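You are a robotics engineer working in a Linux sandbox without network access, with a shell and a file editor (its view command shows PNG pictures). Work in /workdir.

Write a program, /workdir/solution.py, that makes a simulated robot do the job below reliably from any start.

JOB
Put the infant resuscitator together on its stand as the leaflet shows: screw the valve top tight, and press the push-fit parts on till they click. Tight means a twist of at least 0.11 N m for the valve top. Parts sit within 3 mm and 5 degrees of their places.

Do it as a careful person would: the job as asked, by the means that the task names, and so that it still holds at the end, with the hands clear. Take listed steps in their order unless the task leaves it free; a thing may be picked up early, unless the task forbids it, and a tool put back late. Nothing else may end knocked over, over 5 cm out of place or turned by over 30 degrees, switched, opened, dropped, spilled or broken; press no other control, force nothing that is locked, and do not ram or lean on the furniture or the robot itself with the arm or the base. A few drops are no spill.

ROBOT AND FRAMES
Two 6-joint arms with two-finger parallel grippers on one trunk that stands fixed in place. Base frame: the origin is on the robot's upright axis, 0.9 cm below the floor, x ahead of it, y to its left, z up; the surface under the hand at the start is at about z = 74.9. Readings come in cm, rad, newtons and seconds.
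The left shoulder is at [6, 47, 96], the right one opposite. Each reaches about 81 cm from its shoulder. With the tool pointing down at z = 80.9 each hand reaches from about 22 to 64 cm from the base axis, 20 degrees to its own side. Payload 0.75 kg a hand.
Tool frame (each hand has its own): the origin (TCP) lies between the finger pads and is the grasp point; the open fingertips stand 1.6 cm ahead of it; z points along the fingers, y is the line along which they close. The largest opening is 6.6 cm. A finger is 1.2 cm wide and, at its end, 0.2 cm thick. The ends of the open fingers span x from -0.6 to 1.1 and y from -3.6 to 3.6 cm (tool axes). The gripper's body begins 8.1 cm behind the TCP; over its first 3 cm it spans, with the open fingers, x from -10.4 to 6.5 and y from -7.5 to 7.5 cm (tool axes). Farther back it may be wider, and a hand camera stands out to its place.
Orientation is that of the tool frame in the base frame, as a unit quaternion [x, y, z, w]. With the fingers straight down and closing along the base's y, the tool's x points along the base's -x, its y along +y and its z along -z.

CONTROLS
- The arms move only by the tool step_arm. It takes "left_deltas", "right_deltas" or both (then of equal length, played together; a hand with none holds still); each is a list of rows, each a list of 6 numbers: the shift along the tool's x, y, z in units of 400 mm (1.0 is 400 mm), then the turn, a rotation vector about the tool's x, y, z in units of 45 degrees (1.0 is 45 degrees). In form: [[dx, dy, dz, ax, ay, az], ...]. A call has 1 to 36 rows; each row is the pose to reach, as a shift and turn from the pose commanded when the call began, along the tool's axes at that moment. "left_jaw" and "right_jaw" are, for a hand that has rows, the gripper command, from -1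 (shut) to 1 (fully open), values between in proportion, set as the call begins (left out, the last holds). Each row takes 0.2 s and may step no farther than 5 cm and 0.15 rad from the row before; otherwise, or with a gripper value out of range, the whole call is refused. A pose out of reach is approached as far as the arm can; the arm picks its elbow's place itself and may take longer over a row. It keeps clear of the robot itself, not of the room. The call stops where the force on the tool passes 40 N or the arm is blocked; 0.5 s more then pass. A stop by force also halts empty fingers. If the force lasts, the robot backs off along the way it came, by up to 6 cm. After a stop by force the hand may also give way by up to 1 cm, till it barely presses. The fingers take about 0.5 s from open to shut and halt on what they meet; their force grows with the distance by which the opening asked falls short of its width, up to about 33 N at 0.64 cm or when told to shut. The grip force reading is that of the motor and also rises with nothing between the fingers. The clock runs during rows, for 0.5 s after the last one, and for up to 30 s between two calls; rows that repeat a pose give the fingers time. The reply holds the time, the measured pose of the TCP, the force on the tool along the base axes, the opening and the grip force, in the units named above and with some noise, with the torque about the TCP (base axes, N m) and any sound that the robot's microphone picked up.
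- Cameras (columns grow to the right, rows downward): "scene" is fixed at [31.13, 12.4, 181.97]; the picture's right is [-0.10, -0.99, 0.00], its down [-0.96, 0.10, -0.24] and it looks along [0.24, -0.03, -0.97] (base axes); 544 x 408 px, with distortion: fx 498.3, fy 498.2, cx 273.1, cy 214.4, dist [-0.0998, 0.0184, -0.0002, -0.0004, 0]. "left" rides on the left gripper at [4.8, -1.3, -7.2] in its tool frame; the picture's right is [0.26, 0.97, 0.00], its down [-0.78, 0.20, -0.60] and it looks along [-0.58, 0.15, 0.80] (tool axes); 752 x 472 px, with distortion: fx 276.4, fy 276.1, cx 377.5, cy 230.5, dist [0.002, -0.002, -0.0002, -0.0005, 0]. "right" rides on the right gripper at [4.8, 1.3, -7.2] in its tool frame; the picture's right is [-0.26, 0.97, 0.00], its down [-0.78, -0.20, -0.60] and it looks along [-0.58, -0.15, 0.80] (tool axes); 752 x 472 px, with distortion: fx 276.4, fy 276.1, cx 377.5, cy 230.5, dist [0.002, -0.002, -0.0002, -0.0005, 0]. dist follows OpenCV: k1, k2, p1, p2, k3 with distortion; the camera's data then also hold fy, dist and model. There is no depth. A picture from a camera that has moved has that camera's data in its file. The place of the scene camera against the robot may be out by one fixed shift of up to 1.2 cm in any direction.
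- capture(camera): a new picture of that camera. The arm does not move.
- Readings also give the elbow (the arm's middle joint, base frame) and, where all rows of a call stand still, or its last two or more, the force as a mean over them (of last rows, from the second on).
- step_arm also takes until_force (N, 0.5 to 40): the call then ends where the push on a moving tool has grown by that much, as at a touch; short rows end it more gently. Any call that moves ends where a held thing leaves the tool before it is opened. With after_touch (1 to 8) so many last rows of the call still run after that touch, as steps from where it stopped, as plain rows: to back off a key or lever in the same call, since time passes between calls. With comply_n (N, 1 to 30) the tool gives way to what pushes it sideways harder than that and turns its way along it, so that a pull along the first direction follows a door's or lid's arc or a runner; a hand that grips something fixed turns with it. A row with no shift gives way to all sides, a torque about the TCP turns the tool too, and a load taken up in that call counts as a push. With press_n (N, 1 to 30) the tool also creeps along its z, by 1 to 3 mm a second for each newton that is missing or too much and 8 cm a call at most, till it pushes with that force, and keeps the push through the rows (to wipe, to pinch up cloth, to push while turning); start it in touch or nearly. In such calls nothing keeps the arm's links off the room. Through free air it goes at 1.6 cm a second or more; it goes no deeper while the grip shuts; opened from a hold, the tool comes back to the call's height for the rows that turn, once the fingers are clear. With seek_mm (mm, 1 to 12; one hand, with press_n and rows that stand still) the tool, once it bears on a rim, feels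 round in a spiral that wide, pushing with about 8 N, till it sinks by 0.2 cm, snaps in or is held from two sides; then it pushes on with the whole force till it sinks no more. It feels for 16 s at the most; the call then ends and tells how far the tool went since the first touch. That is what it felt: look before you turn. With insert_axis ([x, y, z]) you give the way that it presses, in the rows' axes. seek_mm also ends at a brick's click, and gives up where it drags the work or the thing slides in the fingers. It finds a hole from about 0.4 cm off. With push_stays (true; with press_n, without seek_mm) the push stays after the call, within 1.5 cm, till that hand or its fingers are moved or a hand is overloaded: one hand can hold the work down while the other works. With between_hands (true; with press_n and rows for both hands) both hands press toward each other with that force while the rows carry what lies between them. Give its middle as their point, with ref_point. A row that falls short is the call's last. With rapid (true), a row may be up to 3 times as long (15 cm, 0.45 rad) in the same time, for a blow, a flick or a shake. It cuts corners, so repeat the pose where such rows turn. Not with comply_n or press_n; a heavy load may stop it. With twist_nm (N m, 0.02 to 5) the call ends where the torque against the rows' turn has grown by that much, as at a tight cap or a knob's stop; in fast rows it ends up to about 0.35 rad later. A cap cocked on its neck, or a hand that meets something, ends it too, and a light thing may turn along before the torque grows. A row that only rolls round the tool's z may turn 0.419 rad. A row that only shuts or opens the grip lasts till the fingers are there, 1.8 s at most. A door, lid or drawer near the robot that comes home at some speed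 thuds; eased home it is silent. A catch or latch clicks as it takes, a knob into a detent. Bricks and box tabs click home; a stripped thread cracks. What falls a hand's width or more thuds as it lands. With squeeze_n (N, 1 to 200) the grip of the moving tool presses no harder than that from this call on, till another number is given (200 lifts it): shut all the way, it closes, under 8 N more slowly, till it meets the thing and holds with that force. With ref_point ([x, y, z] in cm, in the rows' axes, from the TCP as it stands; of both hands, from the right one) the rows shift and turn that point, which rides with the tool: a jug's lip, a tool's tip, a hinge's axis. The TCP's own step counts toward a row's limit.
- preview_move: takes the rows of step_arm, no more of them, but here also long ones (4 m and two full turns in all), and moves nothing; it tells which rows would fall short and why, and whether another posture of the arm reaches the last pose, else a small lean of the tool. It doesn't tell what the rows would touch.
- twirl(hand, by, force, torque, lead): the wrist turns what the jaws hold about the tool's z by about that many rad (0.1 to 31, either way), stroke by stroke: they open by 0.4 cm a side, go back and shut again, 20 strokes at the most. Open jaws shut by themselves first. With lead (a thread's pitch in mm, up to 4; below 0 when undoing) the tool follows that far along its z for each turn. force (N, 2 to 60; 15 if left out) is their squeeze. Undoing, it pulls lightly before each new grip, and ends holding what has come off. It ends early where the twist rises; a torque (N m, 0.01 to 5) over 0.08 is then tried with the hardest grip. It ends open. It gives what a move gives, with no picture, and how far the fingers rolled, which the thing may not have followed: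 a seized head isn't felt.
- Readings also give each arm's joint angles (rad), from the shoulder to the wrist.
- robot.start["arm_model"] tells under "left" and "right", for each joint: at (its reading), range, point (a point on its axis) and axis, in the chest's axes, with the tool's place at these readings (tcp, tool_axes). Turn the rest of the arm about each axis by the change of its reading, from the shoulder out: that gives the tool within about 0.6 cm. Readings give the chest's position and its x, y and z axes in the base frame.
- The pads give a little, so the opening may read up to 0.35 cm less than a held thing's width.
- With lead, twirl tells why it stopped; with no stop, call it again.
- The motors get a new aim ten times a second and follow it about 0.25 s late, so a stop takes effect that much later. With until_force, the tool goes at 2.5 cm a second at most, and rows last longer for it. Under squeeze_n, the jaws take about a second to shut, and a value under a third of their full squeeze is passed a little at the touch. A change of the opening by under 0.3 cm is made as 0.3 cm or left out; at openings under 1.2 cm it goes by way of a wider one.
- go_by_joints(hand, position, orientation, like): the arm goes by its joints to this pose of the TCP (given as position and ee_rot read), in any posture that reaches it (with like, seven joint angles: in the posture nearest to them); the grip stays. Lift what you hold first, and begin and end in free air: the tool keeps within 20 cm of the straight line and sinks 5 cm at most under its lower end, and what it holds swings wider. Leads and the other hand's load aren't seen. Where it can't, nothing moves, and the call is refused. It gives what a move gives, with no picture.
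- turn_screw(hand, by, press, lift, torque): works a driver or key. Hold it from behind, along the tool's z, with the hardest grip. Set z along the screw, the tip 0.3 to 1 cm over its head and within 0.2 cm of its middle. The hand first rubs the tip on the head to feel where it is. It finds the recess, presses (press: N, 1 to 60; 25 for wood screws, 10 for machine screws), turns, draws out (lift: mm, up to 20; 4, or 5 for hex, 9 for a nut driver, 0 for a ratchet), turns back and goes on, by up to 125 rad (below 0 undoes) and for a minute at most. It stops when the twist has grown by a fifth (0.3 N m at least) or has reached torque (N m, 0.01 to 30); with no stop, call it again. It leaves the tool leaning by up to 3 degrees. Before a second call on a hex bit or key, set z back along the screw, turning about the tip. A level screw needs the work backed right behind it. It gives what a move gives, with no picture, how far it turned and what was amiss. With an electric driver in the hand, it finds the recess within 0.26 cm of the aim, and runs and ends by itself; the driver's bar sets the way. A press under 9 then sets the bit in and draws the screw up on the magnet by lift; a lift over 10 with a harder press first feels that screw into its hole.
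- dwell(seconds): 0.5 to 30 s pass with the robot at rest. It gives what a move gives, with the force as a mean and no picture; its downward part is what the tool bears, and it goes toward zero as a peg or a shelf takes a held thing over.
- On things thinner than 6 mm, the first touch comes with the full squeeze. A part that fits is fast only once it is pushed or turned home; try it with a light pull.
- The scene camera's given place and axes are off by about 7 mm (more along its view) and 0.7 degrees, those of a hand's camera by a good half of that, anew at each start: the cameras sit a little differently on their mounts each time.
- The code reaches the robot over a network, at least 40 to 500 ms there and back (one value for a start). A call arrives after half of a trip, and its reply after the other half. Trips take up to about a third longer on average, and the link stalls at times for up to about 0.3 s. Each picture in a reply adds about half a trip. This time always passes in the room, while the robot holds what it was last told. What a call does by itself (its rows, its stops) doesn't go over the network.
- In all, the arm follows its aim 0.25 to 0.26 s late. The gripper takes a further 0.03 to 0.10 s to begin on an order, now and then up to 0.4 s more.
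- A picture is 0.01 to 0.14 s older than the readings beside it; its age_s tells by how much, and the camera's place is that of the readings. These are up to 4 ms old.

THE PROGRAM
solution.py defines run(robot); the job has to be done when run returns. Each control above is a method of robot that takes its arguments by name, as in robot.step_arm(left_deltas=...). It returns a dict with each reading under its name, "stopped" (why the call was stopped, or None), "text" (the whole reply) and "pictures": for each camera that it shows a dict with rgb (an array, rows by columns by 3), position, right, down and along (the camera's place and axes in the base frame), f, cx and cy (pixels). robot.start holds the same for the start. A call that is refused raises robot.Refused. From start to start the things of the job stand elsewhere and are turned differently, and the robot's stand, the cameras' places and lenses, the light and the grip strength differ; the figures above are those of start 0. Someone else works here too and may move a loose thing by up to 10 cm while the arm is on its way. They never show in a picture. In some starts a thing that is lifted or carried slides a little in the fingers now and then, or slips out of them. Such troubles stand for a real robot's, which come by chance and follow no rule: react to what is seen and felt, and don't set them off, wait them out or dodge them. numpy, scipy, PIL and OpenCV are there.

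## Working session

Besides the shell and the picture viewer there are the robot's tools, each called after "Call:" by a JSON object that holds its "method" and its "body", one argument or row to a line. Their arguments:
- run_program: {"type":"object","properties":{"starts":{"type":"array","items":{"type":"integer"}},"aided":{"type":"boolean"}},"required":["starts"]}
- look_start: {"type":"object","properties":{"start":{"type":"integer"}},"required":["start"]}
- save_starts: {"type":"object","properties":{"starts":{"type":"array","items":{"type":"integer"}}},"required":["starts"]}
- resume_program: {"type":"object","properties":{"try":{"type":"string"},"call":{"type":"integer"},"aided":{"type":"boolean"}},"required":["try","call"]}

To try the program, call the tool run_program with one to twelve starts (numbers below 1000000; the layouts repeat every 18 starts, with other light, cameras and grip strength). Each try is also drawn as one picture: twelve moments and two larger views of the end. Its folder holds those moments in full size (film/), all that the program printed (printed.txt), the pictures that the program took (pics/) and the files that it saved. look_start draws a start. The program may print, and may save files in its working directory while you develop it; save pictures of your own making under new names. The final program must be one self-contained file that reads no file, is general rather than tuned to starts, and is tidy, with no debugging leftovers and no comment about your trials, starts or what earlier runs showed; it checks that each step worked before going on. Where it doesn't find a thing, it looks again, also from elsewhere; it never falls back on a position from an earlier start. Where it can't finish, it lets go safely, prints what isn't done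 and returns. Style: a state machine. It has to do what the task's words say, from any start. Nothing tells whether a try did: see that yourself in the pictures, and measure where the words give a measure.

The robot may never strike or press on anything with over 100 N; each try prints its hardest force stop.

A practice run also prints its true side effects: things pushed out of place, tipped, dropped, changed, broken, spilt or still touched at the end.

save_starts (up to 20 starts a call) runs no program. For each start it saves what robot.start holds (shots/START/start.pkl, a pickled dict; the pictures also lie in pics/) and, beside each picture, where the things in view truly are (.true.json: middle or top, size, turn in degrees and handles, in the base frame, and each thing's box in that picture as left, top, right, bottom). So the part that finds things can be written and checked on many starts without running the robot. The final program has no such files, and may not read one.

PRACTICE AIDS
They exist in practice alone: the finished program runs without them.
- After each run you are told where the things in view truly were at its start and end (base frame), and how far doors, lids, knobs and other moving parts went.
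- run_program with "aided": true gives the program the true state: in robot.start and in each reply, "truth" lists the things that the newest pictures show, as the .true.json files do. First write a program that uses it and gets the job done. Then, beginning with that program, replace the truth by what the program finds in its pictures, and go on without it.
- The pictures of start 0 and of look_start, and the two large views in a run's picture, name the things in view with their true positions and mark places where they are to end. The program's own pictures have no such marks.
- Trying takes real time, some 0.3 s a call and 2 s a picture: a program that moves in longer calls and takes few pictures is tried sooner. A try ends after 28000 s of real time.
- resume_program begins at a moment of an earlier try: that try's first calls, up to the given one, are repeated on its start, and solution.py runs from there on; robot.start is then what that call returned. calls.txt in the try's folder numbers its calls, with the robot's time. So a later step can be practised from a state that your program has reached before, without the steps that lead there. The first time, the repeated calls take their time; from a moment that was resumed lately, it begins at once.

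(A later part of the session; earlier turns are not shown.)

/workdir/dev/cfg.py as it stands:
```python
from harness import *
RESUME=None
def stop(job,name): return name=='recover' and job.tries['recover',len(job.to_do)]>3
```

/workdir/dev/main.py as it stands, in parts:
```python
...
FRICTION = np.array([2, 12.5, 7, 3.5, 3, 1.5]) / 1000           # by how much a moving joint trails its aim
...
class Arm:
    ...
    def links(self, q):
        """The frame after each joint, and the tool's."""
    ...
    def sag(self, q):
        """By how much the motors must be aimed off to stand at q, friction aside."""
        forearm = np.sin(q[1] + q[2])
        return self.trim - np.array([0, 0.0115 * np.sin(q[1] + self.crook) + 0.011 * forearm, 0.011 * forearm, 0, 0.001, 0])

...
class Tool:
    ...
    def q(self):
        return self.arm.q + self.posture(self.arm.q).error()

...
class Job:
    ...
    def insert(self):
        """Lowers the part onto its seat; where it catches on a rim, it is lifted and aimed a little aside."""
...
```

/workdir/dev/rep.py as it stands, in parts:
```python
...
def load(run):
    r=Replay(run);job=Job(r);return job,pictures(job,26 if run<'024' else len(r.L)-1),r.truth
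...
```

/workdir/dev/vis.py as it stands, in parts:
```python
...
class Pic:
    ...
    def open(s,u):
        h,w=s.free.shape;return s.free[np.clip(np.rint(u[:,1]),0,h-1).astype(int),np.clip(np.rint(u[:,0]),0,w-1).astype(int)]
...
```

```bash
cd /workdir; cat > /tmp/b.py <<'EOF'
import sys;sys.path.insert(0,'/workdir/dev')
from harness import *
for s in (45,46,47,48,49,50,51,52,53,55,58,60):
    M=np.loadtxt(f'/workdir/runs/029_start{s}/moves.txt')
    job,_,_=pickle.load(open(sorted(glob.glob(f'/workdir/runs/029_start{s}/ck/*_screw.pkl'))[0],'rb'))
    for side in (0,1):
        m=M[M[:,0]==side];q0,g,aim,q,u=np.split(m[:,1:],5,1);lag=1000*(aim-q);mv=q-q0
        a=job.link.arms[1-side];a.trim*=0;lag-=1000*np.array([a.sag(x) for x in q])
        hw=[(np.median(lag[(mv[:,j]>.004)&(u[:,j]>0),j])-np.median(lag[(mv[:,j]<-.004)&(u[:,j]<0),j]))/2 for j in range(5)]
        small=np.abs(g-q0).max(1)<.03
        print(s,side,len(m),small.sum(),'half',np.round(hw,1),'used',np.round(1000*a.friction[:5],1),'rms small',np.round(1000*np.sqrt(((g-q)[small]**2).mean(0))[:5],1),'big',np.round(1000*np.sqrt(((g-q)[~small]**2).mean(0))[:5],1))
EOF
python /tmp/b.py; awk '$1>=733 && $1<=800' runs/029_start47/log.txt | grep -vE "see .* (bag|intake|lip|stand|valve body)" | cut -c1-190 | head -50
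```

```text
45 0 173 63 half [ 2.6 12.9  6.1  1.8  2.4] used [ 2.5 11.8  5.6  2.8  2.2] rms small [1.4 2.  3.3 4.4 4. ] big [2.3 3.7 4.3 4.  4.4]
45 1 97 14 half [ 2.8 10.2  5.9  1.7  2.4] used [ 2.1 10.9  7.9  1.4  1.2] rms small [0.7 2.8 4.4 4.2 4.4] big [2.2 5.6 4.5 4.1 4.1]
46 0 99 19 half [ 1.7 12.3  4.9  1.9  2.2] used [ 2.2 12.   5.1  2.4  1.5] rms small [1.1 1.9 2.6 5.  3.3] big [2.1 4.7 4.4 3.7 4.2]
46 1 106 33 half [ 1.2 11.7  6.5  0.3  2.9] used [ 2.6 10.4  8.1  1.8  5.1] rms small [0.9 2.4 5.3 2.9 4.6] big [2.1 4.7 4.4 3.8 4.3]
47 0 168 68 half [ 2.3 10.8 -1.2  1.   1.4] used [ 2.8 11.6  7.   3.8  3.1] rms small [ 1.6  5.4 10.   3.9  6.3] big [ 2.3  5.8 12.9  4.3  6.2]
47 1 125 39 half [ 1.6 12.6  5.8  1.6  2.4] used [ 1.8 13.1  8.3  3.2  1.2] rms small [1.3 3.2 4.4 4.2 4.6] big [2.2 5.4 5.6 5.4 4.6]
48 0 125 36 half [ 1.7 13.   6.1  1.3  2.6] used [ 3.2 10.2  7.6  4.4  3.2] rms small [1.8 1.6 2.  6.5 3.4] big [2.6 5.3 5.2 5.1 5.1]
48 1 138 48 half [2.1 8.5 6.4 2.2 2.2] used [1.9 6.3 5.  2.9 2.1] rms small [0.9 3.1 3.3 3.6 4.1] big [4.1 6.6 4.6 9.2 4.5]
49 0 146 45 half [ 2.3 12.7  4.5  1.8  3.7] used [ 2.9 12.8  8.1  3.9  4.1] rms small [1.1 2.8 5.3 3.5 3.8] big [3.9 5.4 6.2 5.7 4.8]
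49 1 98 26 half [ 1.8 10.8  6.1  2.5  3.7] used [ 2.7 11.9  8.4  1.8  2.3] rms small [1.8 3.1 3.6 4.8 6.3] big [2.5 6.2 6.2 5.8 5.7]
50 0 122 17 half [1.8 9.9 5.9 1.8 4. ] used [ 2.2 12.1  7.   4.1  3.9] rms small [1.6 1.5 2.3 3.  3.7] big [2.6 4.4 4.1 4.  4.3]
50 1 146 29 half [2.5 9.  5.5 1.7 2.7] used [2.8 9.7 5.7 1.4 3.4] rms small [1.4 2.6 5.8 2.5 5. ] big [2.3 4.7 5.1 4.  4.2]
51 0 172 65 half [ 2.7 12.4  7.   1.6  1.9] used [ 3.6 13.7  6.2  2.4  4.6] rms small [1.7 2.9 2.5 4.1 4.6] big [2.3 3.7 4.4 3.8 4.6]
51 1 101 18 half [ 3.2 10.7  6.1  0.5  3.2] used [ 3.1 11.5  6.7  2.7  3.9] rms small [0.9 2.1 1.8 3.7 3.6] big [2.7 5.1 4.6 3.5 4.6]
52 0 168 63 half [ 3.1 13.5  6.1  1.9  1.5] used [ 2.8 12.6  8.1  2.8  3.1] rms small [1.6 2.6 4.1 3.9 4.5] big [2.  3.4 3.8 4.5 4.3]
52 1 105 24 half [ 2.4 11.9  5.8  0.9  3.7] used [ 3.6 11.1  7.7  1.5  2.1] rms small [0.9 3.7 3.  3.6 3.7] big [2.  5.2 4.1 3.9 4.6]
53 0 129 47 half [ 1.7 10.8  5.9  1.5  2.5] used [ 1.6 10.7  7.3  1.5  3. ] rms small [1.4 3.3 5.4 2.7 4.9] big [2.7 5.6 5.4 3.6 5. ]
53 1 79 13 half [ 3.1 12.5  7.1  2.1  2.8] used [ 3.1 11.7  6.8  4.8  4.2] rms small [1.6 1.9 3.9 4.  4.2] big [2.9 4.5 4.8 5.8 4.4]
55 0 119 30 half [ 1.6 11.   5.8  0.7  3. ] used [ 2.4 11.5  5.3  2.7  2.4] rms small [1.2 1.9 2.6 3.  3.5] big [2.  3.9 3.7 3.1 3.5]
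55 1 107 21 half [ 2.8 14.7  6.3  1.6  3. ] used [ 2.3 11.7  6.4  2.1  5. ] rms small [1.3 2.  2.3 4.3 3.4] big [1.9 4.6 5.2 4.6 4.9]
58 0 169 71 half [ 1.9 11.1  6.3  1.6  2.2] used [ 2.7 12.8  9.4  3.5  5.1] rms small [1.4 3.3 4.8 4.  4.6] big [2.1 6.6 8.  6.6 5.4]
58 1 76 16 half [ 1.8 10.4  5.9  1.4  3.4] used [ 2.1 10.   7.2  2.   3.7] rms small [1.  2.8 1.4 5.1 3.1] big [2.3 6.1 6.5 5.6 5.1]
60 0 168 58 half [ 2.2 11.8  6.4  1.5  2.2] used [ 2.  11.2  9.3  4.2  4.2] rms small [1.5 2.7 4.2 2.9 3.7] big [2.  4.1 4.4 3.7 5. ]
60 1 112 31 half [ 1.6 13.1  5.   2.6  3. ] used [ 1.8 13.2  6.2  4.2  3.3] rms small [1.  2.9 2.4 4.  4.2] big [1.9 5.1 4.8 4.7 4.6]
733    see right membrane ring q 0.75 sh 1.00 d 19 moved [ 0.19  0.04 -0.01] err [-0.33 -0.33 -0.27] tilt 0.0/0
733    see right face mask q 0.62 sh 1.00 d 26 moved [ 0.19 -0.17 -0.  ] err [-0.5  -0.41 -0.31] tilt 0.0/0
733 STATE pick membrane ring t 1402 cpu 118
733    dbg hold right 1.24 15.0 0.0 [ 0.11  0.53  1.9   0.    0.46 -0.01]
735    see right membrane ring q 0.71 sh 1.00 d 15 moved [ 0.05  0.01 -0.01] err [-0.25 -0.31 -0.28] tilt 0.0/0
736    line right miss [-0.32  0.04 -0.36] q [ 0.11  0.48  1.9   0.01  0.51 -0.02] dq [-0.1  5.7  3.4  7.5  2.8 -4.9] lean 15
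737    see right membrane ring q 0.67 sh 0.89 d 12 moved [ 0.03 -0.   -0.01] err [-0.22 -0.31 -0.29] tilt 0.0/0
742    line right miss [0.48 0.   0.28] q [ 0.11  0.53  1.88  0.01  0.46 -0.02] dq [ -2.5   0.7 -12.9   6.6   3.2 -11.2] lean 15
743    line right miss [ 0.48 -0.01  0.25] q [ 0.11  0.53  1.89  0.    0.45 -0.01] dq [-0.7 -0.7 -6.8 -3.5 -8.   2.9] lean 15
744    line right miss [ 0.38 -0.    0.21] q [ 0.11  0.53  1.89  0.01  0.45 -0.01] dq [-2.3 -0.8 -5.9  6.3 -4.8  0.1] lean 15
745    line right miss [-0.42 -0.1  -0.27] q [ 0.11  0.53  1.9   0.01  0.46 -0.02] dq [-2.1  1.7  7.1  4.5  4.1 -6.8] lean 15
750   !! ['stopped in row 1 (right hand): the force on the tool passed its limit at 40 N (the readings are from after the stop); the commanded pose is now the measured one']
751    jaw right (0, 6) gap 0.59 force 7.4
752    jaw right (0, 200.0) gap 0.55 force 33.1
753    line right miss [0.69 0.06 1.11] q [ 0.11  0.4   1.88 -0.01  0.56  0.02] dq [ -2.1 -15.8 -15.7   6.1   9.   11.5] lean 16
754    see right membrane ring q 0.30 sh 0.61 d 10 moved [0. 0. 0.] err [-0.21 -0.3  -0.67] tilt 1.4/17
755    see right membrane ring q 0.62 sh 0.58 d 10 moved [ 0.14 -0.02  0.34] err [-0.07 -0.32 -0.33] tilt 15.2/17
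755 STATE carry membrane ring t 1432 cpu 119
757 STATE align membrane ring t 1448 cpu 120
758    see right membrane ring q 0.71 sh 0.59 d 10 moved [-0.   -0.03 -0.  ] err [-0.31 -0.13 -0.34] tilt 1.6/2
759    see left valve top q 0.61 sh 1.00 d 23 moved [ 0.04  0.13 -0.01] err [-0.33 -0.2  -0.23] tilt 0.6/0
760    see left valve top q 0.60 sh 1.00 d 23 moved [ 0.    0.02 -0.  ] err [-0.33 -0.2  -0.23] tilt 0.6/0
760    see left membrane ring q 0.77 sh 0.82 d 21 moved [-0.01 -0.05  0.09] err [-0.32 -0.18 -0.26] tilt 1.9/2
761    see right valve top q 0.53 sh 0.83 d 16 moved [-0.01 -0.02 -0.01] err [-0.33 -0.16 -0.23] tilt 0.4/0
761    see right membrane ring q 0.73 sh 0.59 d 10 moved [ 0.  0. -0.] err [-0.34 -0.15 -0.27] tilt 2.0/2
762    line right miss [ 0.39 -0.37  0.29] q [ 0.89  0.48  1.08 -0.16  1.27 -0.43] dq [ -4.5  -4.8   0.4 -14.1   0.2   5.6] lean 20
763    see left valve top q 0.61 sh 0.99 d 23 moved [ 0.  0. -0.] err [-0.33 -0.16 -0.23] tilt 0.4/0
763    see left membrane ring q 0.72 sh 0.83 d 21 moved [ 0.01 -0.01  0.02] err [-0.31 -0.14 -0.23] tilt 0.5/1
764    see right valve top q 0.51 sh 0.62 d 15 moved [-0.   -0.01 -0.  ] err [-0.33 -0.18 -0.24] tilt 0.3/0
764    see right membrane ring q 0.74 sh 0.59 d 10 moved [ 0.  0. -0.] err [-0.34 -0.13 -0.25] tilt 0.4/1
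764 STATE insert membrane ring t 1452 cpu 121
769    line right miss [0.35 0.02 0.58] q [ 0.9   0.49  1.07 -0.17  1.26 -0.43] dq [ -0.9  -2.  -12.1 -10.5   0.2   7.3] lean 20
769    dbg lower 1 [-0.15  0.32  4.56] 0.51 4.6
770    line right miss [0.18 0.07 0.36] q [ 0.9   0.49  1.08 -0.17  1.26 -0.42] dq [  2.   -0.9  -7.3 -10.4  -0.7  10.4] lean 20
770    dbg lower 0 [-0.14  0.14  4.19] 0.47 4.2
775    line right miss [ 0.35 -0.05  0.37] q [ 0.9   0.49  1.08 -0.17  1.26 -0.42] dq [ -0.9   1.  -10.9 -12.5   2.2   8.8] lean 20
775    dbg lower 1 [-0.09  0.34  4.24] 0.47 2.7
776    line right miss [0.32 0.04 0.29] q [ 0.9   0.49  1.08 -0.17  1.25 -0.42] dq [  0.4   1.9  -9.3 -12.5  -1.5  10.3] lean 20
776    dbg lower 0 [-0.16  0.29  4.1 ] 0.47 4.0
781    line right miss [ 0.41 -0.04  0.49] q [ 0.9   0.49  1.08 -0.17  1.25 -0.42] dq [ -2.6  -2.4  -8.2 -10.2  -3.5  10.3] lean 20
781    dbg lower 1 [-0.12  0.4   4.27] 0.47 1.8
782    line right miss [ 0.29 -0.11  0.55] q [ 0.9   0.49  1.08 -0.16  1.26 -0.43] dq [ -1.9  -3.1 -10.4  -9.1   5.2   6.8] lean 20
782    dbg lower 2 [-0.01  0.31  4.39] 0.47 3.0
783    line right miss [0.22 0.07 0.51] q [ 0.9   0.49  1.08 -0.16  1.26 -0.43] dq [ 0.2 -3.  -8.4 -7.  -1.8  5.8] lean 20
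783    dbg lower 3 [-0.16  0.18  4.34] 0.47 3.7
784    see right membrane ring q 0.75 sh 0.60 d 10 moved [ 0.01 -0.02 -0.04] err [-0.28 -0.22 -0.25] tilt 1.5/2
785    see left valve top q 0.60 sh 0.86 d 23 moved [ 0.    0.05 -0.01] err [-0.32 -0.18 -0.25] tilt 0.3/0
785    see left membrane ring q 0.69 sh 0.84 d 21 moved [ 0.   -0.   -0.01] err [-0.28 -0.23 -0.26] tilt 1.8/2
786    see right valve top q 0.50 sh 0.63 d 14 moved [-0.01  0.    0.  ] err [-0.33 -0.18 -0.24] tilt 0.1/0
786    see right membrane ring q 0.73 sh 0.60 d 10 moved [0. 0. 0.] err [-0.29 -0.23 -0.26] tilt 1.8/2
```

```bash
cd /workdir; cat > /tmp/b.py <<'EOF'
import sys;sys.path.insert(0,'/workdir/dev')
from harness import *
s=sys.argv[1];side=int(sys.argv[2])
M=np.loadtxt(f'/workdir/runs/{s}/moves.txt')
job,_,_=pickle.load(open(sorted(glob.glob(f'/workdir/runs/{s}/ck/*_screw.pkl'))[0],'rb'))
m=M[M[:,0]==side];q0,g,aim,q,u=np.split(m[:,1:],5,1);lag=1000*(aim-q);mv=q-q0
a=job.link.arms[1-side];a.trim*=0;lag-=1000*np.array([a.sag(x) for x in q])
for i in eval(sys.argv[3]):print(i,'q',q[i],'u',u[i,1:3],'mv',np.round(1000*mv[i,1:3]),'lag',np.round(lag[i]).astype(int),'miss',np.round(1000*(g-q)[i,1:3]))
for f in sorted(glob.glob(f'/workdir/runs/{s}/ck/*.pkl'))[:90:6]:
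    job,_,_=pickle.load(open(f,'rb'));a=job.link.arms[1-side];print(f[-22:],1000*a.trim,1000*a.friction)
EOF
python /tmp/b.py 029_start47 0 'range(0,168,3)'
```

```text
0 q [ 0.   -0.35  1.95 -0.    1.3  -0.  ] u [-1.  1.] mv [-676.  522.] lag [-4 -9 12 -3 -3  0] miss [3. 5.]
3 q [ 0.49  0.15  1.28 -0.02  1.67  0.49] u [ 1. -1.] mv [ 11. -14.] lag [ 3  3  7 -4 -1 10] miss [-8. 10.]
6 q [ 0.   -0.35  1.95  0.    1.3  -0.  ] u [-1.  1.] mv [-163.  273.] lag [-2 -9 11 -1 -4  0] miss [1. 2.]
9 q [0.85 0.87 0.89 0.08 1.04 0.07] u [ 1. -1.] mv [ 143. -307.] lag [-2 15 -8 -1  3 -1] miss [ 5. -7.]
12 q [0.8  0.97 0.92 0.08 0.8  0.06] u [1. 1.] mv [37. 34.] lag [  4  23 -10  -2   4   3] miss [  8. -17.]
15 q [0.8  0.98 0.92 0.07 0.77 0.06] u [1. 1.] mv [0. 4.] lag [ 3 15  0 -5 -2  6] miss [-0. -4.]
18 q [0.81 0.56 1.6  0.04 0.52 0.12] u [-1. -1.] mv [-94. -15.] lag [  0 -16  -6   6   1  -2] miss [-6. -1.]
21 q [ 0.88  0.46  2.33  0.15 -0.73  0.02] u [1. 1.] mv [823. 375.] lag [ 3  8  5 -3 -8  2] miss [-5. -2.]
24 q [-0.02 -0.36  1.94  0.09  1.29  0.04] u [-1. -1.] mv [-610. -506.] lag [-8 -7  8  1 -1 -3] miss [ 1. 14.]
27 q [0.87 0.1  1.92 0.04 0.53 0.12] u [ 1. -1.] mv [462. -23.] lag [ 0  4  2  8 -7 -7] miss [-6.  3.]
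30 q [ 0.36  0.79  1.28 -0.03  0.71  0.33] u [1. 1.] mv [44. 23.] lag [ 2 14  4  0 -5  3] miss [ 6. -6.]
33 q [ 0.36  0.83  1.28 -0.02  0.67  0.34] u [ 1. -1.] mv [ 3. -2.] lag [ 2 11  0 -1 -1  2] miss [-3.  2.]
36 q [0.84 0.44 1.23 0.1  1.11 0.03] u [1. 1.] mv [-322.  -36.] lag [ -1  10  18   3 -12  -3] miss [-2. 12.]
39 q [0.42 0.19 2.02 0.09 0.93 0.08] u [-1.  1.] mv [-174.  745.] lag [-1 -8  3  1  2  4] miss [  9. -10.]
42 q [ 0.49  0.42  1.98 -0.29  0.59  1.27] u [1. 1.] mv [0. 0.] lag [ -1  10   7 -12  -3   7] miss [-0. -0.]
45 q [ 0.49  0.48  1.98 -0.33  0.54  1.33] u [ 1. -1.] mv [0. 0.] lag [ -1  11  -4   8   7 -14] miss [-0.  0.]
48 q [ 0.49  0.37  1.96 -0.26  0.69  1.25] u [-1. -1.] mv [-120.  -19.] lag [  1 -17   1   2  -4  -9] miss [-2.  3.]
51 q [ 0.83  0.54  1.09  0.08  1.27 -2.75] u [ 0. -1.] mv [ -0. -19.] lag [ 0 -7  9  1 -2 -7] miss [-1.  8.]
54 q [ 0.83  0.76  0.7   0.09  1.66 -2.75] u [ 1. -1.] mv [ 4. -7.] lag [-3 11  5 -2 -1  3] miss [-1.  7.]
57 q [ 0.83  0.77  0.74  0.09  1.63 -2.75] u [1. 1.] mv [ 2. 15.] lag [-2  8 -3  1  3  1] miss [ -2. -15.]
60 q [ 0.83  0.78  0.68  0.08  1.66 -2.74] u [ 1. -1.] mv [  0. -49.] lag [ -1  11  25   0  -4 -14] miss [ 2. 32.]
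63 q [ 0.85  0.76  0.68  0.09  1.66 -2.73] u [ 1. -1.] mv [  9. -21.] lag [ -3  27  10   6   6 -16] miss [12. 12.]
66 q [ 0.84  0.77  0.68  0.1   1.66 -2.75] u [1. 1.] mv [ 2. -6.] lag [ -2  20  22   6  -2 -10] miss [-2.  6.]
69 q [ 0.84  0.79  0.67  0.11  1.66 -2.75] u [ 1. -1.] mv [14. -9.] lag [  1  10  -7   2  15 -12] miss [-11. -11.]
72 q [ 0.85  0.78  0.67  0.09  1.68 -2.74] u [1. 1.] mv [1. 2.] lag [-2 23 16  5 -2 -7] miss [ 1. -0.]
75 q [ 0.84  0.81  0.6   0.1   1.73 -2.75] u [ 1. -1.] mv [ 10. -49.] lag [  1  15  35   2 -12 -16] miss [-6. 28.]
78 q [ 0.85  0.78  0.68  0.09  1.65 -2.75] u [ 1. -1.] mv [  1. -21.] lag [-2 29  2  8 12 -3] miss [ 7. -6.]
81 q [ 0.84  0.79  0.64  0.1   1.69 -2.74] u [ 1. -1.] mv [  8. -21.] lag [ 0 17 30  6 -9 -8] miss [-8. 21.]
84 q [ 0.86  0.71  0.7   0.1   1.76 -2.73] u [-1.  1.] mv [-103.  103.] lag [  2 -11  -8   4   9   0] miss [ -2. -41.]
87 q [0.84 0.51 1.14 0.09 1.48 0.04] u [ 1. -1.] mv [ 387. -439.] lag [ -1  15 -10   0   9  -4] miss [ -2. -18.]
90 q [ 0.83  0.76  0.73  0.09  1.64 -2.75] u [-1.  1.] mv [-17.  20.] lag [ -5 -20  16   7  -7  -3] miss [-7. -6.]
93 q [0.85 0.77 0.55 0.09 1.81 1.45] u [ 1. -1.] mv [  24. -185.] lag [  4  32 -46   1  28   2] miss [ 19. -42.]
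96 q [0.09 0.48 1.9  0.1  0.5  0.02] u [1. 1.] mv [71. 11.] lag [ 2 10  7 -3 -5  0] miss [-6. -3.]
99 q [0.08 0.49 1.9  0.11 0.47 0.01] u [1. 1.] mv [ 3. -0.] lag [ 3  8  7  3 -6  2] miss [-3.  0.]
102 q [0.09 0.52 1.89 0.09 0.44 0.03] u [1. 1.] mv [1. 6.] lag [ 4 10 15 -4  1  7] miss [1. 7.]
105 q [0.09 0.52 1.9  0.11 0.43 0.02] u [1. 1.] mv [1. 4.] lag [ 3  7  6 -2  0  4] miss [-2. -5.]
108 q [0.09 0.53 1.91 0.1  0.41 0.03] u [1. 1.] mv [1. 0.] lag [-2  7  6 -5 -2  6] miss [-1. -1.]
111 q [ 0.87  0.47  1.08 -0.08  1.26 -0.39] u [1. 1.] mv [17. 20.] lag [ 9 17 14  6 -5 -4] miss [ 5. -0.]
114 q [ 0.86  0.5   1.02 -0.06  1.3  -0.4 ] u [ 1. -1.] mv [  4. -49.] lag [  2  12  11  11   0 -11] miss [-4. 13.]
117 q [ 0.85  0.55  0.9  -0.    1.42 -0.44] u [ 1. -1.] mv [ 28. -81.] lag [-1 13 19 15 -1 -8] miss [-3. 11.]
120 q [ 0.84  0.58  0.87  0.02  1.46 -0.45] u [ 1. -1.] mv [ 22. -37.] lag [ 1 13 26 15 -6 -4] miss [1. 9.]
123 q [ 0.83  0.6   0.85  0.03  1.47 -0.45] u [ 1. -1.] mv [  5. -40.] lag [ 0 15 11  9  5 -9] miss [ 1. -9.]
126 q [ 0.82  0.68  0.68  0.05  1.62 -0.12] u [ 1. -1.] mv [  3. -37.] lag [ 8 17 15  7  4 -4] miss [ 6. -5.]
129 q [ 0.82  0.67  0.7   0.06  1.62 -0.12] u [ 1. -1.] mv [ 17. -23.] lag [  1   7  35  10 -10  -9] miss [-4. 14.]
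132 q [0.83 0.67 0.7  0.04 1.63 0.07] u [-1.  1.] mv [-7. 40.] lag [  6 -21  38  11  -9  -6] miss [-4. 11.]
135 q [0.82 0.65 0.74 0.05 1.59 0.06] u [ 1. -1.] mv [ 11. -62.] lag [  1   8  27  11  -6 -11] miss [-1.  6.]
138 q [ 0.82  0.7   0.63  0.07  1.67 -0.12] u [ 1. -1.] mv [ 34. -76.] lag [ 1  3 37  9 -7 -5] miss [-6. 14.]
141 q [ 0.82  0.68  0.67  0.08  1.64 -0.12] u [ 1. -1.] mv [ 13. -20.] lag [  1   9  36  10  -9 -11] miss [ 4. 14.]
144 q [ 0.82  0.68  0.68  0.08  1.63 -0.12] u [ 1. -1.] mv [  8. -59.] lag [ 1  8 31  8 -7 -7] miss [2. 9.]
147 q [ 0.82  0.68  0.68  0.08  1.63 -0.11] u [ 1. -1.] mv [ 20. -80.] lag [  1   2  44  10 -17 -10] miss [-8. 22.]
150 q [ 0.82  0.71  0.64  0.07  1.66 -0.11] u [ 1. -1.] mv [ 24. -33.] lag [  9  -5  55   6 -16  -5] miss [-14.  33.]
153 q [ 0.82  0.7   0.66  0.07  1.65 -0.12] u [1. 1.] mv [ 9. 30.] lag [  3  -4  39   7  -7 -10] miss [-9. 12.]
156 q [ 0.82  0.68  0.66  0.08  1.64 -0.12] u [ 1. -1.] mv [  1. -34.] lag [ 2  8 24  7  0 -9] miss [6. 4.]
159 q [0.83 0.7  0.65 0.07 1.69 0.06] u [ 1. -1.] mv [ 19. -42.] lag [ 0  7  5 -2 -1  0] miss [  2. -17.]
162 q [0.84 0.69 0.67 0.02 1.69 0.41] u [ 1. -1.] mv [ 21. -70.] lag [  2  19 -18   3  13   7] miss [  8. -29.]
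165 q [0.84 0.68 0.67 0.02 1.7  0.42] u [ 1. -1.] mv [  6. -53.] lag [ -4  18 -14  -2   9  -2] miss [  7. -19.]
t47/ck/0000_survey.pkl [0. 0. 0. 0. 0. 0.] [ 2.  12.5  7.   3.5  3.   1.5]
k/0073_choose_spot.pkl [-0.27  1.06  1.   -2.14 -3.27  2.41] [ 3.05 11.82  6.19  1.4   3.85  0.87]
t47/ck/0126_insert.pkl [-0.26 -0.52  0.42 -2.76 -3.67  2.43] [ 3.05 11.03  5.91  1.4   4.05  0.86]
rt47/ck/0173_align.pkl [-0.41  0.49 -0.21 -0.58 -2.43  0.36] [3.6  9.07 5.85 1.82 4.28 1.11]
art47/ck/0211_pick.pkl [-1.58  0.93  2.79  0.58 -3.22 -0.83] [3.6  9.07 5.85 1.82 4.28 1.11]
rt47/ck/0266_check.pkl [-2.72  0.3   1.97 -1.92 -2.48  0.82] [3.6  8.76 5.44 1.4  3.91 0.6 ]
art47/ck/0300_pick.pkl [-1.72  1.17  4.07 -1.17 -2.44  1.01] [3.6  8.76 5.44 1.4  3.91 0.6 ]
rt47/ck/0347_check.pkl [-2.31 -0.52  5.04  1.83 -2.5  -1.58] [3.3  7.92 4.95 1.4  3.94 0.6 ]
47/ck/0387_release.pkl [-0.69 -2.31  5.21 -0.6  -2.96  0.46] [ 3.3  11.41  6.29  2.63  4.25  2.1 ]
t47/ck/0419_insert.pkl [ 0.33 -5.95  7.79 -3.33 -4.7  -1.62] [ 2.76 11.59  7.05  3.82  3.12  2.47]
rt47/ck/0633_screw.pkl [ 2.1   4.5  13.65  0.48 -2.96 -7.99] [ 2.74 15.89  6.86  3.58  5.4   2.7 ]
47/ck/0723_release.pkl [-0.9  -0.95  6.21  0.72  2.79 -1.28] [ 2.45 14.05 10.2   3.17  5.4   2.13]
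t47/ck/0764_insert.pkl [ 2.63  0.7   2.71 -0.82 -0.36 -0.98] [ 3.6  14.16 11.29  2.62  4.07  0.6 ]
rt47/ck/0858_align.pkl [ 3.99 -0.04 17.74  7.36 -2.23 -4.92] [ 3.6  14.11  5.28  5.23  3.13  1.94]
rt47/ck/0924_carry.pkl [ 3.68 -0.53 21.3  10.53 -1.85 -4.62] [ 3.6  14.76  5.42  6.3   3.22  2.63]
```

```bash
cd /workdir; cat > /tmp/b.py <<'EOF'
import sys;sys.path.insert(0,'/workdir/dev')
from harness import *
s=sys.argv[1];side=int(sys.argv[2])
M=np.loadtxt(f'/workdir/runs/{s}/moves.txt')
job,_,_=pickle.load(open(sorted(glob.glob(f'/workdir/runs/{s}/ck/*_screw.pkl'))[0],'rb'))
m=M[M[:,0]==side];q0,g,aim,q,u=np.split(m[:,1:],5,1)
a=job.link.arms[1-side];a.trim*=0
def w(x):
    p=a.links(x)[3][:3,3]-a.shoulder;return np.array([np.hypot(*p[:2]),p[2]])
for i in eval(sys.argv[3]):print(i,'u',u[i,1:3],'aim',np.round(1000*aim[i,[1,2,4]]),'q',np.round(1000*q[i,[1,2,4]]),'goal',np.round(1000*g[i,[1,2,4]]),'wrist aim',w(aim[i]),'q-aim',w(q[i])-w(aim[i]))
EOF
python /tmp/b.py 029_start47 0 '[*range(52,62),*range(95,135)]'
```

```text
52 u [ 1. -1.] aim [ 749.  692. 1658.] q [ 754.  709. 1649.] goal [ 764.  700. 1661.] wrist aim [54.53 21.8 ] q-aim [ 0.18 -0.81]
53 u [ 1. -1.] aim [ 753.  692. 1659.] q [ 760.  705. 1656.] goal [ 763.  705. 1657.] wrist aim [54.61 21.59] q-aim [ 0.19 -0.76]
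54 u [ 1. -1.] aim [ 754.  692. 1659.] q [ 764.  698. 1662.] goal [ 763.  705. 1657.] wrist aim [54.65 21.5 ] q-aim [ 0.22 -0.7 ]
55 u [1. 1.] aim [ 754.  711. 1649.] q [ 766.  714. 1653.] goal [ 763.  705. 1657.] wrist aim [54.71 20.95] q-aim [ 0.26 -0.75]
56 u [1. 1.] aim [ 756.  718. 1641.] q [ 766.  722. 1645.] goal [ 766.  714. 1649.] wrist aim [54.77 20.65] q-aim [ 0.21 -0.66]
57 u [1. 1.] aim [ 756.  723. 1636.] q [ 768.  737. 1634.] goal [ 766.  722. 1642.] wrist aim [54.78 20.5 ] q-aim [ 0.28 -1.09]
58 u [1. 1.] aim [ 757.  735. 1624.] q [ 769.  738. 1631.] goal [ 768.  737. 1628.] wrist aim [54.84 20.05] q-aim [ 0.24 -0.74]
59 u [1. 1.] aim [ 758.  736. 1622.] q [ 771.  735. 1632.] goal [ 769.  738. 1626.] wrist aim [54.86 19.98] q-aim [ 0.24 -0.65]
60 u [ 1. -1.] aim [ 768.  696. 1656.] q [ 777.  683. 1660.] goal [ 780.  714. 1653.] wrist aim [54.95 20.63] q-aim [ 0.15 -0.12]
61 u [-1. -1.] aim [ 736.  668. 1667.] q [ 759.  660. 1670.] goal [ 774.  683. 1666.] wrist aim [54.13 23.21] q-aim [ 0.49 -1.03]
95 u [1. 1.] aim [ 404. 1886.  578.] q [ 405. 1885.  593.] goal [ 401. 1882.  579.] wrist aim [39.85  5.48] q-aim [ 0.02 -0.03]
96 u [1. 1.] aim [ 471. 1895.  495.] q [ 476. 1896.  501.] goal [ 470. 1892.  498.] wrist aim [39.92  2.59] q-aim [ 0.   -0.19]
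97 u [1. 1.] aim [ 475. 1897.  483.] q [ 480. 1902.  483.] goal [ 476. 1895.  487.] wrist aim [39.89  2.42] q-aim [-0.09 -0.31]
98 u [1. 1.] aim [ 477. 1901.  469.] q [ 483. 1904.  469.] goal [ 480. 1901.  471.] wrist aim [39.8   2.23] q-aim [-0.05 -0.3 ]
99 u [1. 1.] aim [ 480. 1903.  461.] q [ 486. 1904.  468.] goal [ 483. 1904.  462.] wrist aim [39.76  2.09] q-aim [-0.   -0.29]
100 u [1. 1.] aim [ 482. 1903.  457.] q [ 489. 1904.  468.] goal [ 486. 1904.  460.] wrist aim [39.78  2.01] q-aim [-0.01 -0.3 ]
101 u [ 1. -1.] aim [ 512. 1872.  444.] q [ 519. 1881.  454.] goal [ 518. 1894.  450.] wrist aim [40.5   1.42] q-aim [-0.18 -0.42]
102 u [1. 1.] aim [ 515. 1895.  440.] q [ 520. 1887.  440.] goal [ 520. 1894.  448.] wrist aim [40.01  0.88] q-aim [ 0.18 -0.05]
103 u [1. 1.] aim [ 515. 1898.  454.] q [ 519. 1888.  443.] goal [ 520. 1894.  448.] wrist aim [39.94  0.81] q-aim [0.22 0.01]
104 u [1. 1.] aim [ 515. 1899.  455.] q [ 522. 1901.  452.] goal [ 520. 1894.  448.] wrist aim [39.9   0.76] q-aim [-0.03 -0.3 ]
105 u [1. 1.] aim [ 516. 1904.  429.] q [ 523. 1905.  429.] goal [ 522. 1900.  433.] wrist aim [39.81  0.64] q-aim [-0.02 -0.31]
106 u [1. 1.] aim [ 517. 1907.  420.] q [ 524. 1906.  426.] goal [ 523. 1904.  423.] wrist aim [39.74  0.53] q-aim [ 0.01 -0.28]
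107 u [1. 1.] aim [ 518. 1908.  414.] q [ 524. 1913.  412.] goal [ 524. 1906.  418.] wrist aim [39.72  0.49] q-aim [-0.11 -0.36]
108 u [1. 1.] aim [ 518. 1912.  402.] q [ 525. 1913.  405.] goal [ 524. 1912.  405.] wrist aim [39.61  0.4 ] q-aim [-0.02 -0.31]
109 u [-1. -1.] aim [ 370. 1879.  545.] q [ 388. 1885.  546.] goal [ 404. 1900.  537.] wrist aim [39.75  7.  ] q-aim [ 0.01 -0.88]
110 u [1. 1.] aim [ 455. 1071. 1265.] q [ 457. 1059. 1272.] goal [ 464. 1073. 1268.] wrist aim [48.51 25.64] q-aim [0.02 0.3 ]
111 u [1. 1.] aim [ 473. 1082. 1252.] q [ 474. 1079. 1258.] goal [ 478. 1079. 1257.] wrist aim [48.96 24.48] q-aim [0.02 0.05]
112 u [-1. -1.] aim [ 446. 1052. 1258.] q [ 472. 1051. 1262.] goal [ 478. 1072. 1255.] wrist aim [48.24 26.67] q-aim [ 0.66 -1.2 ]
113 u [ 1. -1.] aim [ 497. 1025. 1298.] q [ 501. 1015. 1303.] goal [ 499. 1040. 1299.] wrist aim [49.5 25. ] q-aim [0.08 0.1 ]
114 u [ 1. -1.] aim [ 497. 1017. 1294.] q [ 504. 1016. 1295.] goal [ 500. 1029. 1297.] wrist aim [49.5  25.22] q-aim [ 0.16 -0.29]
115 u [ 1. -1.] aim [ 522.  980. 1348.] q [ 522.  980. 1345.] goal [ 526.  987. 1349.] wrist aim [50.05 25.09] q-aim [-0.02  0.02]
116 u [ 1. -1.] aim [ 519.  982. 1350.] q [ 525.  983. 1347.] goal [ 520.  986. 1350.] wrist aim [49.96 25.22] q-aim [ 0.16 -0.36]
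117 u [ 1. -1.] aim [ 547.  910. 1422.] q [ 553.  902. 1424.] goal [ 550.  913. 1420.] wrist aim [50.49 25.93] q-aim [ 0.13 -0.07]
118 u [1. 1.] aim [ 554.  937. 1405.] q [ 563.  918. 1410.] goal [ 559.  925. 1411.] wrist aim [50.75 24.77] q-aim [0.19 0.09]
119 u [ 1. -1.] aim [ 550.  922. 1409.] q [ 558.  911. 1414.] goal [ 556.  919. 1409.] wrist aim [50.61 25.43] q-aim [ 0.16 -0.07]
120 u [ 1. -1.] aim [ 574.  890. 1448.] q [ 580.  874. 1456.] goal [ 581.  883. 1450.] wrist aim [51.11 25.18] q-aim [0.1  0.16]
121 u [ 1. -1.] aim [ 565.  899. 1434.] q [ 573.  888. 1442.] goal [ 572.  889. 1438.] wrist aim [50.93 25.31] q-aim [ 0.15 -0.03]
122 u [ 1. -1.] aim [ 593.  856. 1480.] q [ 596.  849. 1480.] goal [ 600.  846. 1486.] wrist aim [51.48 25.18] q-aim [0.06 0.03]
123 u [ 1. -1.] aim [ 593.  847. 1476.] q [ 597.  846. 1471.] goal [ 598.  838. 1478.] wrist aim [51.45 25.46] q-aim [ 0.1 -0.2]
124 u [ 1. -1.] aim [ 665.  693. 1627.] q [ 674.  675. 1634.] goal [ 670.  688. 1627.] wrist aim [52.52 26.26] q-aim [0.12 0.05]
125 u [1. 1.] aim [ 677.  706. 1619.] q [ 689.  691. 1622.] goal [ 684.  688. 1626.] wrist aim [52.91 25.25] q-aim [ 0.2  -0.16]
126 u [ 1. -1.] aim [ 675.  688. 1627.] q [ 678.  684. 1624.] goal [ 684.  679. 1629.] wrist aim [52.74 25.9 ] q-aim [ 0.05 -0.03]
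127 u [-1.  1.] aim [ 628.  744. 1601.] q [ 666.  716. 1613.] goal [ 663.  728. 1606.] wrist aim [51.85 26.71] q-aim [ 0.84 -1.21]
128 u [ 1. -1.] aim [ 645.  746. 1593.] q [ 656.  723. 1603.] goal [ 652.  737. 1593.] wrist aim [52.31 25.76] q-aim [0.17 0.08]
129 u [ 1. -1.] aim [ 661.  724. 1612.] q [ 673.  700. 1623.] goal [ 670.  714. 1617.] wrist aim [52.59 25.57] q-aim [0.18 0.05]
130 u [ 1. -1.] aim [ 656.  721. 1602.] q [ 660.  714. 1602.] goal [ 667.  709. 1610.] wrist aim [52.46 25.91] q-aim [ 0.06 -0.  ]
131 u [ 1. -1.] aim [ 676.  670. 1661.] q [ 681.  662. 1661.] goal [ 684.  661. 1666.] wrist aim [52.66 26.36] q-aim [ 0.07 -0.03]
132 u [-1.  1.] aim [ 633.  730. 1617.] q [ 673.  702. 1628.] goal [ 669.  714. 1626.] wrist aim [51.89 26.87] q-aim [ 0.9  -1.32]
133 u [ 1. -1.] aim [ 650.  736. 1601.] q [ 663.  714. 1609.] goal [ 657.  727. 1604.] wrist aim [52.39 25.78] q-aim [ 0.21 -0.03]
134 u [1. 1.] aim [ 653.  743. 1611.] q [ 668.  718. 1623.] goal [ 663.  725. 1616.] wrist aim [52.51 25.41] q-aim [0.22 0.  ]
```

```bash
cd /workdir; cat > /tmp/b.py <<'EOF'
import sys;sys.path.insert(0,'/workdir/dev')
from harness import *
M=np.vstack([np.loadtxt(f) for f in glob.glob('/workdir/runs/029*/moves.txt')])
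q0,g,aim,q,u=np.split(M[:,1:],5,1);small=np.abs(g-q0).max(1)<.04
for j in range(5):
  for name,sel in (('ext',q[:,2]<1.0),('fold',q[:,2]>=1.0)):
    s=small&sel&(abs(g-q0)[:,j]<.25*FRICTION[j]);d=1000*((q-q0)*u)[s,j]
    t=small&sel&(abs(g-q0)[:,j]>.5*FRICTION[j]);e=1000*((q-g)*u)[t,j]
    b=~small&sel&(abs(g-q0)[:,j]>.02);f=1000*((q-g)*u)[b,j]
    print(j,name,'still',s.sum(),'%.1f +- %.1f'%(d.mean(),d.std()),'| moving',t.sum(),'overshoot %.1f +- %.1f'%(e.mean(),e.std()),'| big',b.sum(),'%.1f +- %.1f'%(f.mean(),f.std()))
EOF
python /tmp/b.py; sed -n '/^class Tool/,$p' src/d_estimate.py
```

```text
0 ext still 136 0.6 +- 1.0 | moving 86 overshoot -0.0 +- 1.4 | big 61 0.4 +- 2.0
0 fold still 402 0.6 +- 1.1 | moving 210 overshoot -0.1 +- 1.9 | big 1224 0.2 +- 2.9
1 ext still 135 1.7 +- 2.4 | moving 82 overshoot -3.1 +- 5.7 | big 144 -1.5 +- 5.6
1 fold still 452 1.3 +- 1.5 | moving 221 overshoot -0.6 +- 3.1 | big 1665 0.8 +- 4.9
2 ext still 119 3.3 +- 6.5 | moving 123 overshoot 2.9 +- 7.4 | big 183 0.9 +- 10.9
2 fold still 486 1.2 +- 1.9 | moving 175 overshoot 0.6 +- 4.9 | big 1360 0.2 +- 4.7
3 ext still 52 1.3 +- 1.8 | moving 151 overshoot 0.3 +- 2.7 | big 68 0.5 +- 5.1
3 fold still 151 1.6 +- 2.9 | moving 488 overshoot 0.1 +- 4.8 | big 1125 0.5 +- 5.2
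4 ext still 18 2.6 +- 5.9 | moving 225 overshoot 1.0 +- 5.4 | big 191 -0.2 +- 6.8
4 fold still 37 2.0 +- 2.6 | moving 660 overshoot -0.1 +- 4.1 | big 1741 -0.1 +- 4.4
class Tool:
    """An arm's true tool frame: the joints have fixed offsets, flex under weight, backlash and play."""

    def __init__(self, estimate, arm):
        self.estimate, self.arm = estimate, arm
        self.offsets = estimate.new((arm.side, "offsets"), [0.015, 0.015, 0.015, 0.035, 0.035, 0.035])
        self.flex = estimate.new((arm.side, "flex"), np.full(6, 0.005))
        self.backlash = estimate.new((arm.side, "backlash"), np.full(6, 0.0015))
        self.play, self.play_at = estimate.new(self, PLAY), arm.q

    def posture(self, q):
        weight = -self.arm.rates(q, put(self.arm.fk(q), [-2, 0, -11]))[2] / [1, 40, 30, 9, 9, 2]
        return Posture(self.arm, q, [(self.offsets, 1), (self.flex, weight), (self.backlash, self.arm.way),
                                     (self.play, self.nearness(q))])

    def nearness(self, q):
        return np.exp(-np.abs(q - self.play_at).max() / 0.3)

    def renew_play(self):
        if np.abs(self.arm.q - self.play_at).max() > 0.0015:
            self.play = self.estimate.new(self, PLAY, 0.93 * self.nearness(self.arm.q))
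            self.play_at = self.arm.q

    def chain(self):
        return (self.posture(self.arm.q),)

    @property
    def pose(self):
        return locate(self.chain())[0]

    @property
    def q(self):
        return self.arm.q + self.posture(self.arm.q).error()

    def as_read(self, q):
        """What the joints will read when they truly stand at q."""
        return q - self.posture(q - self.offsets.value).error()
```

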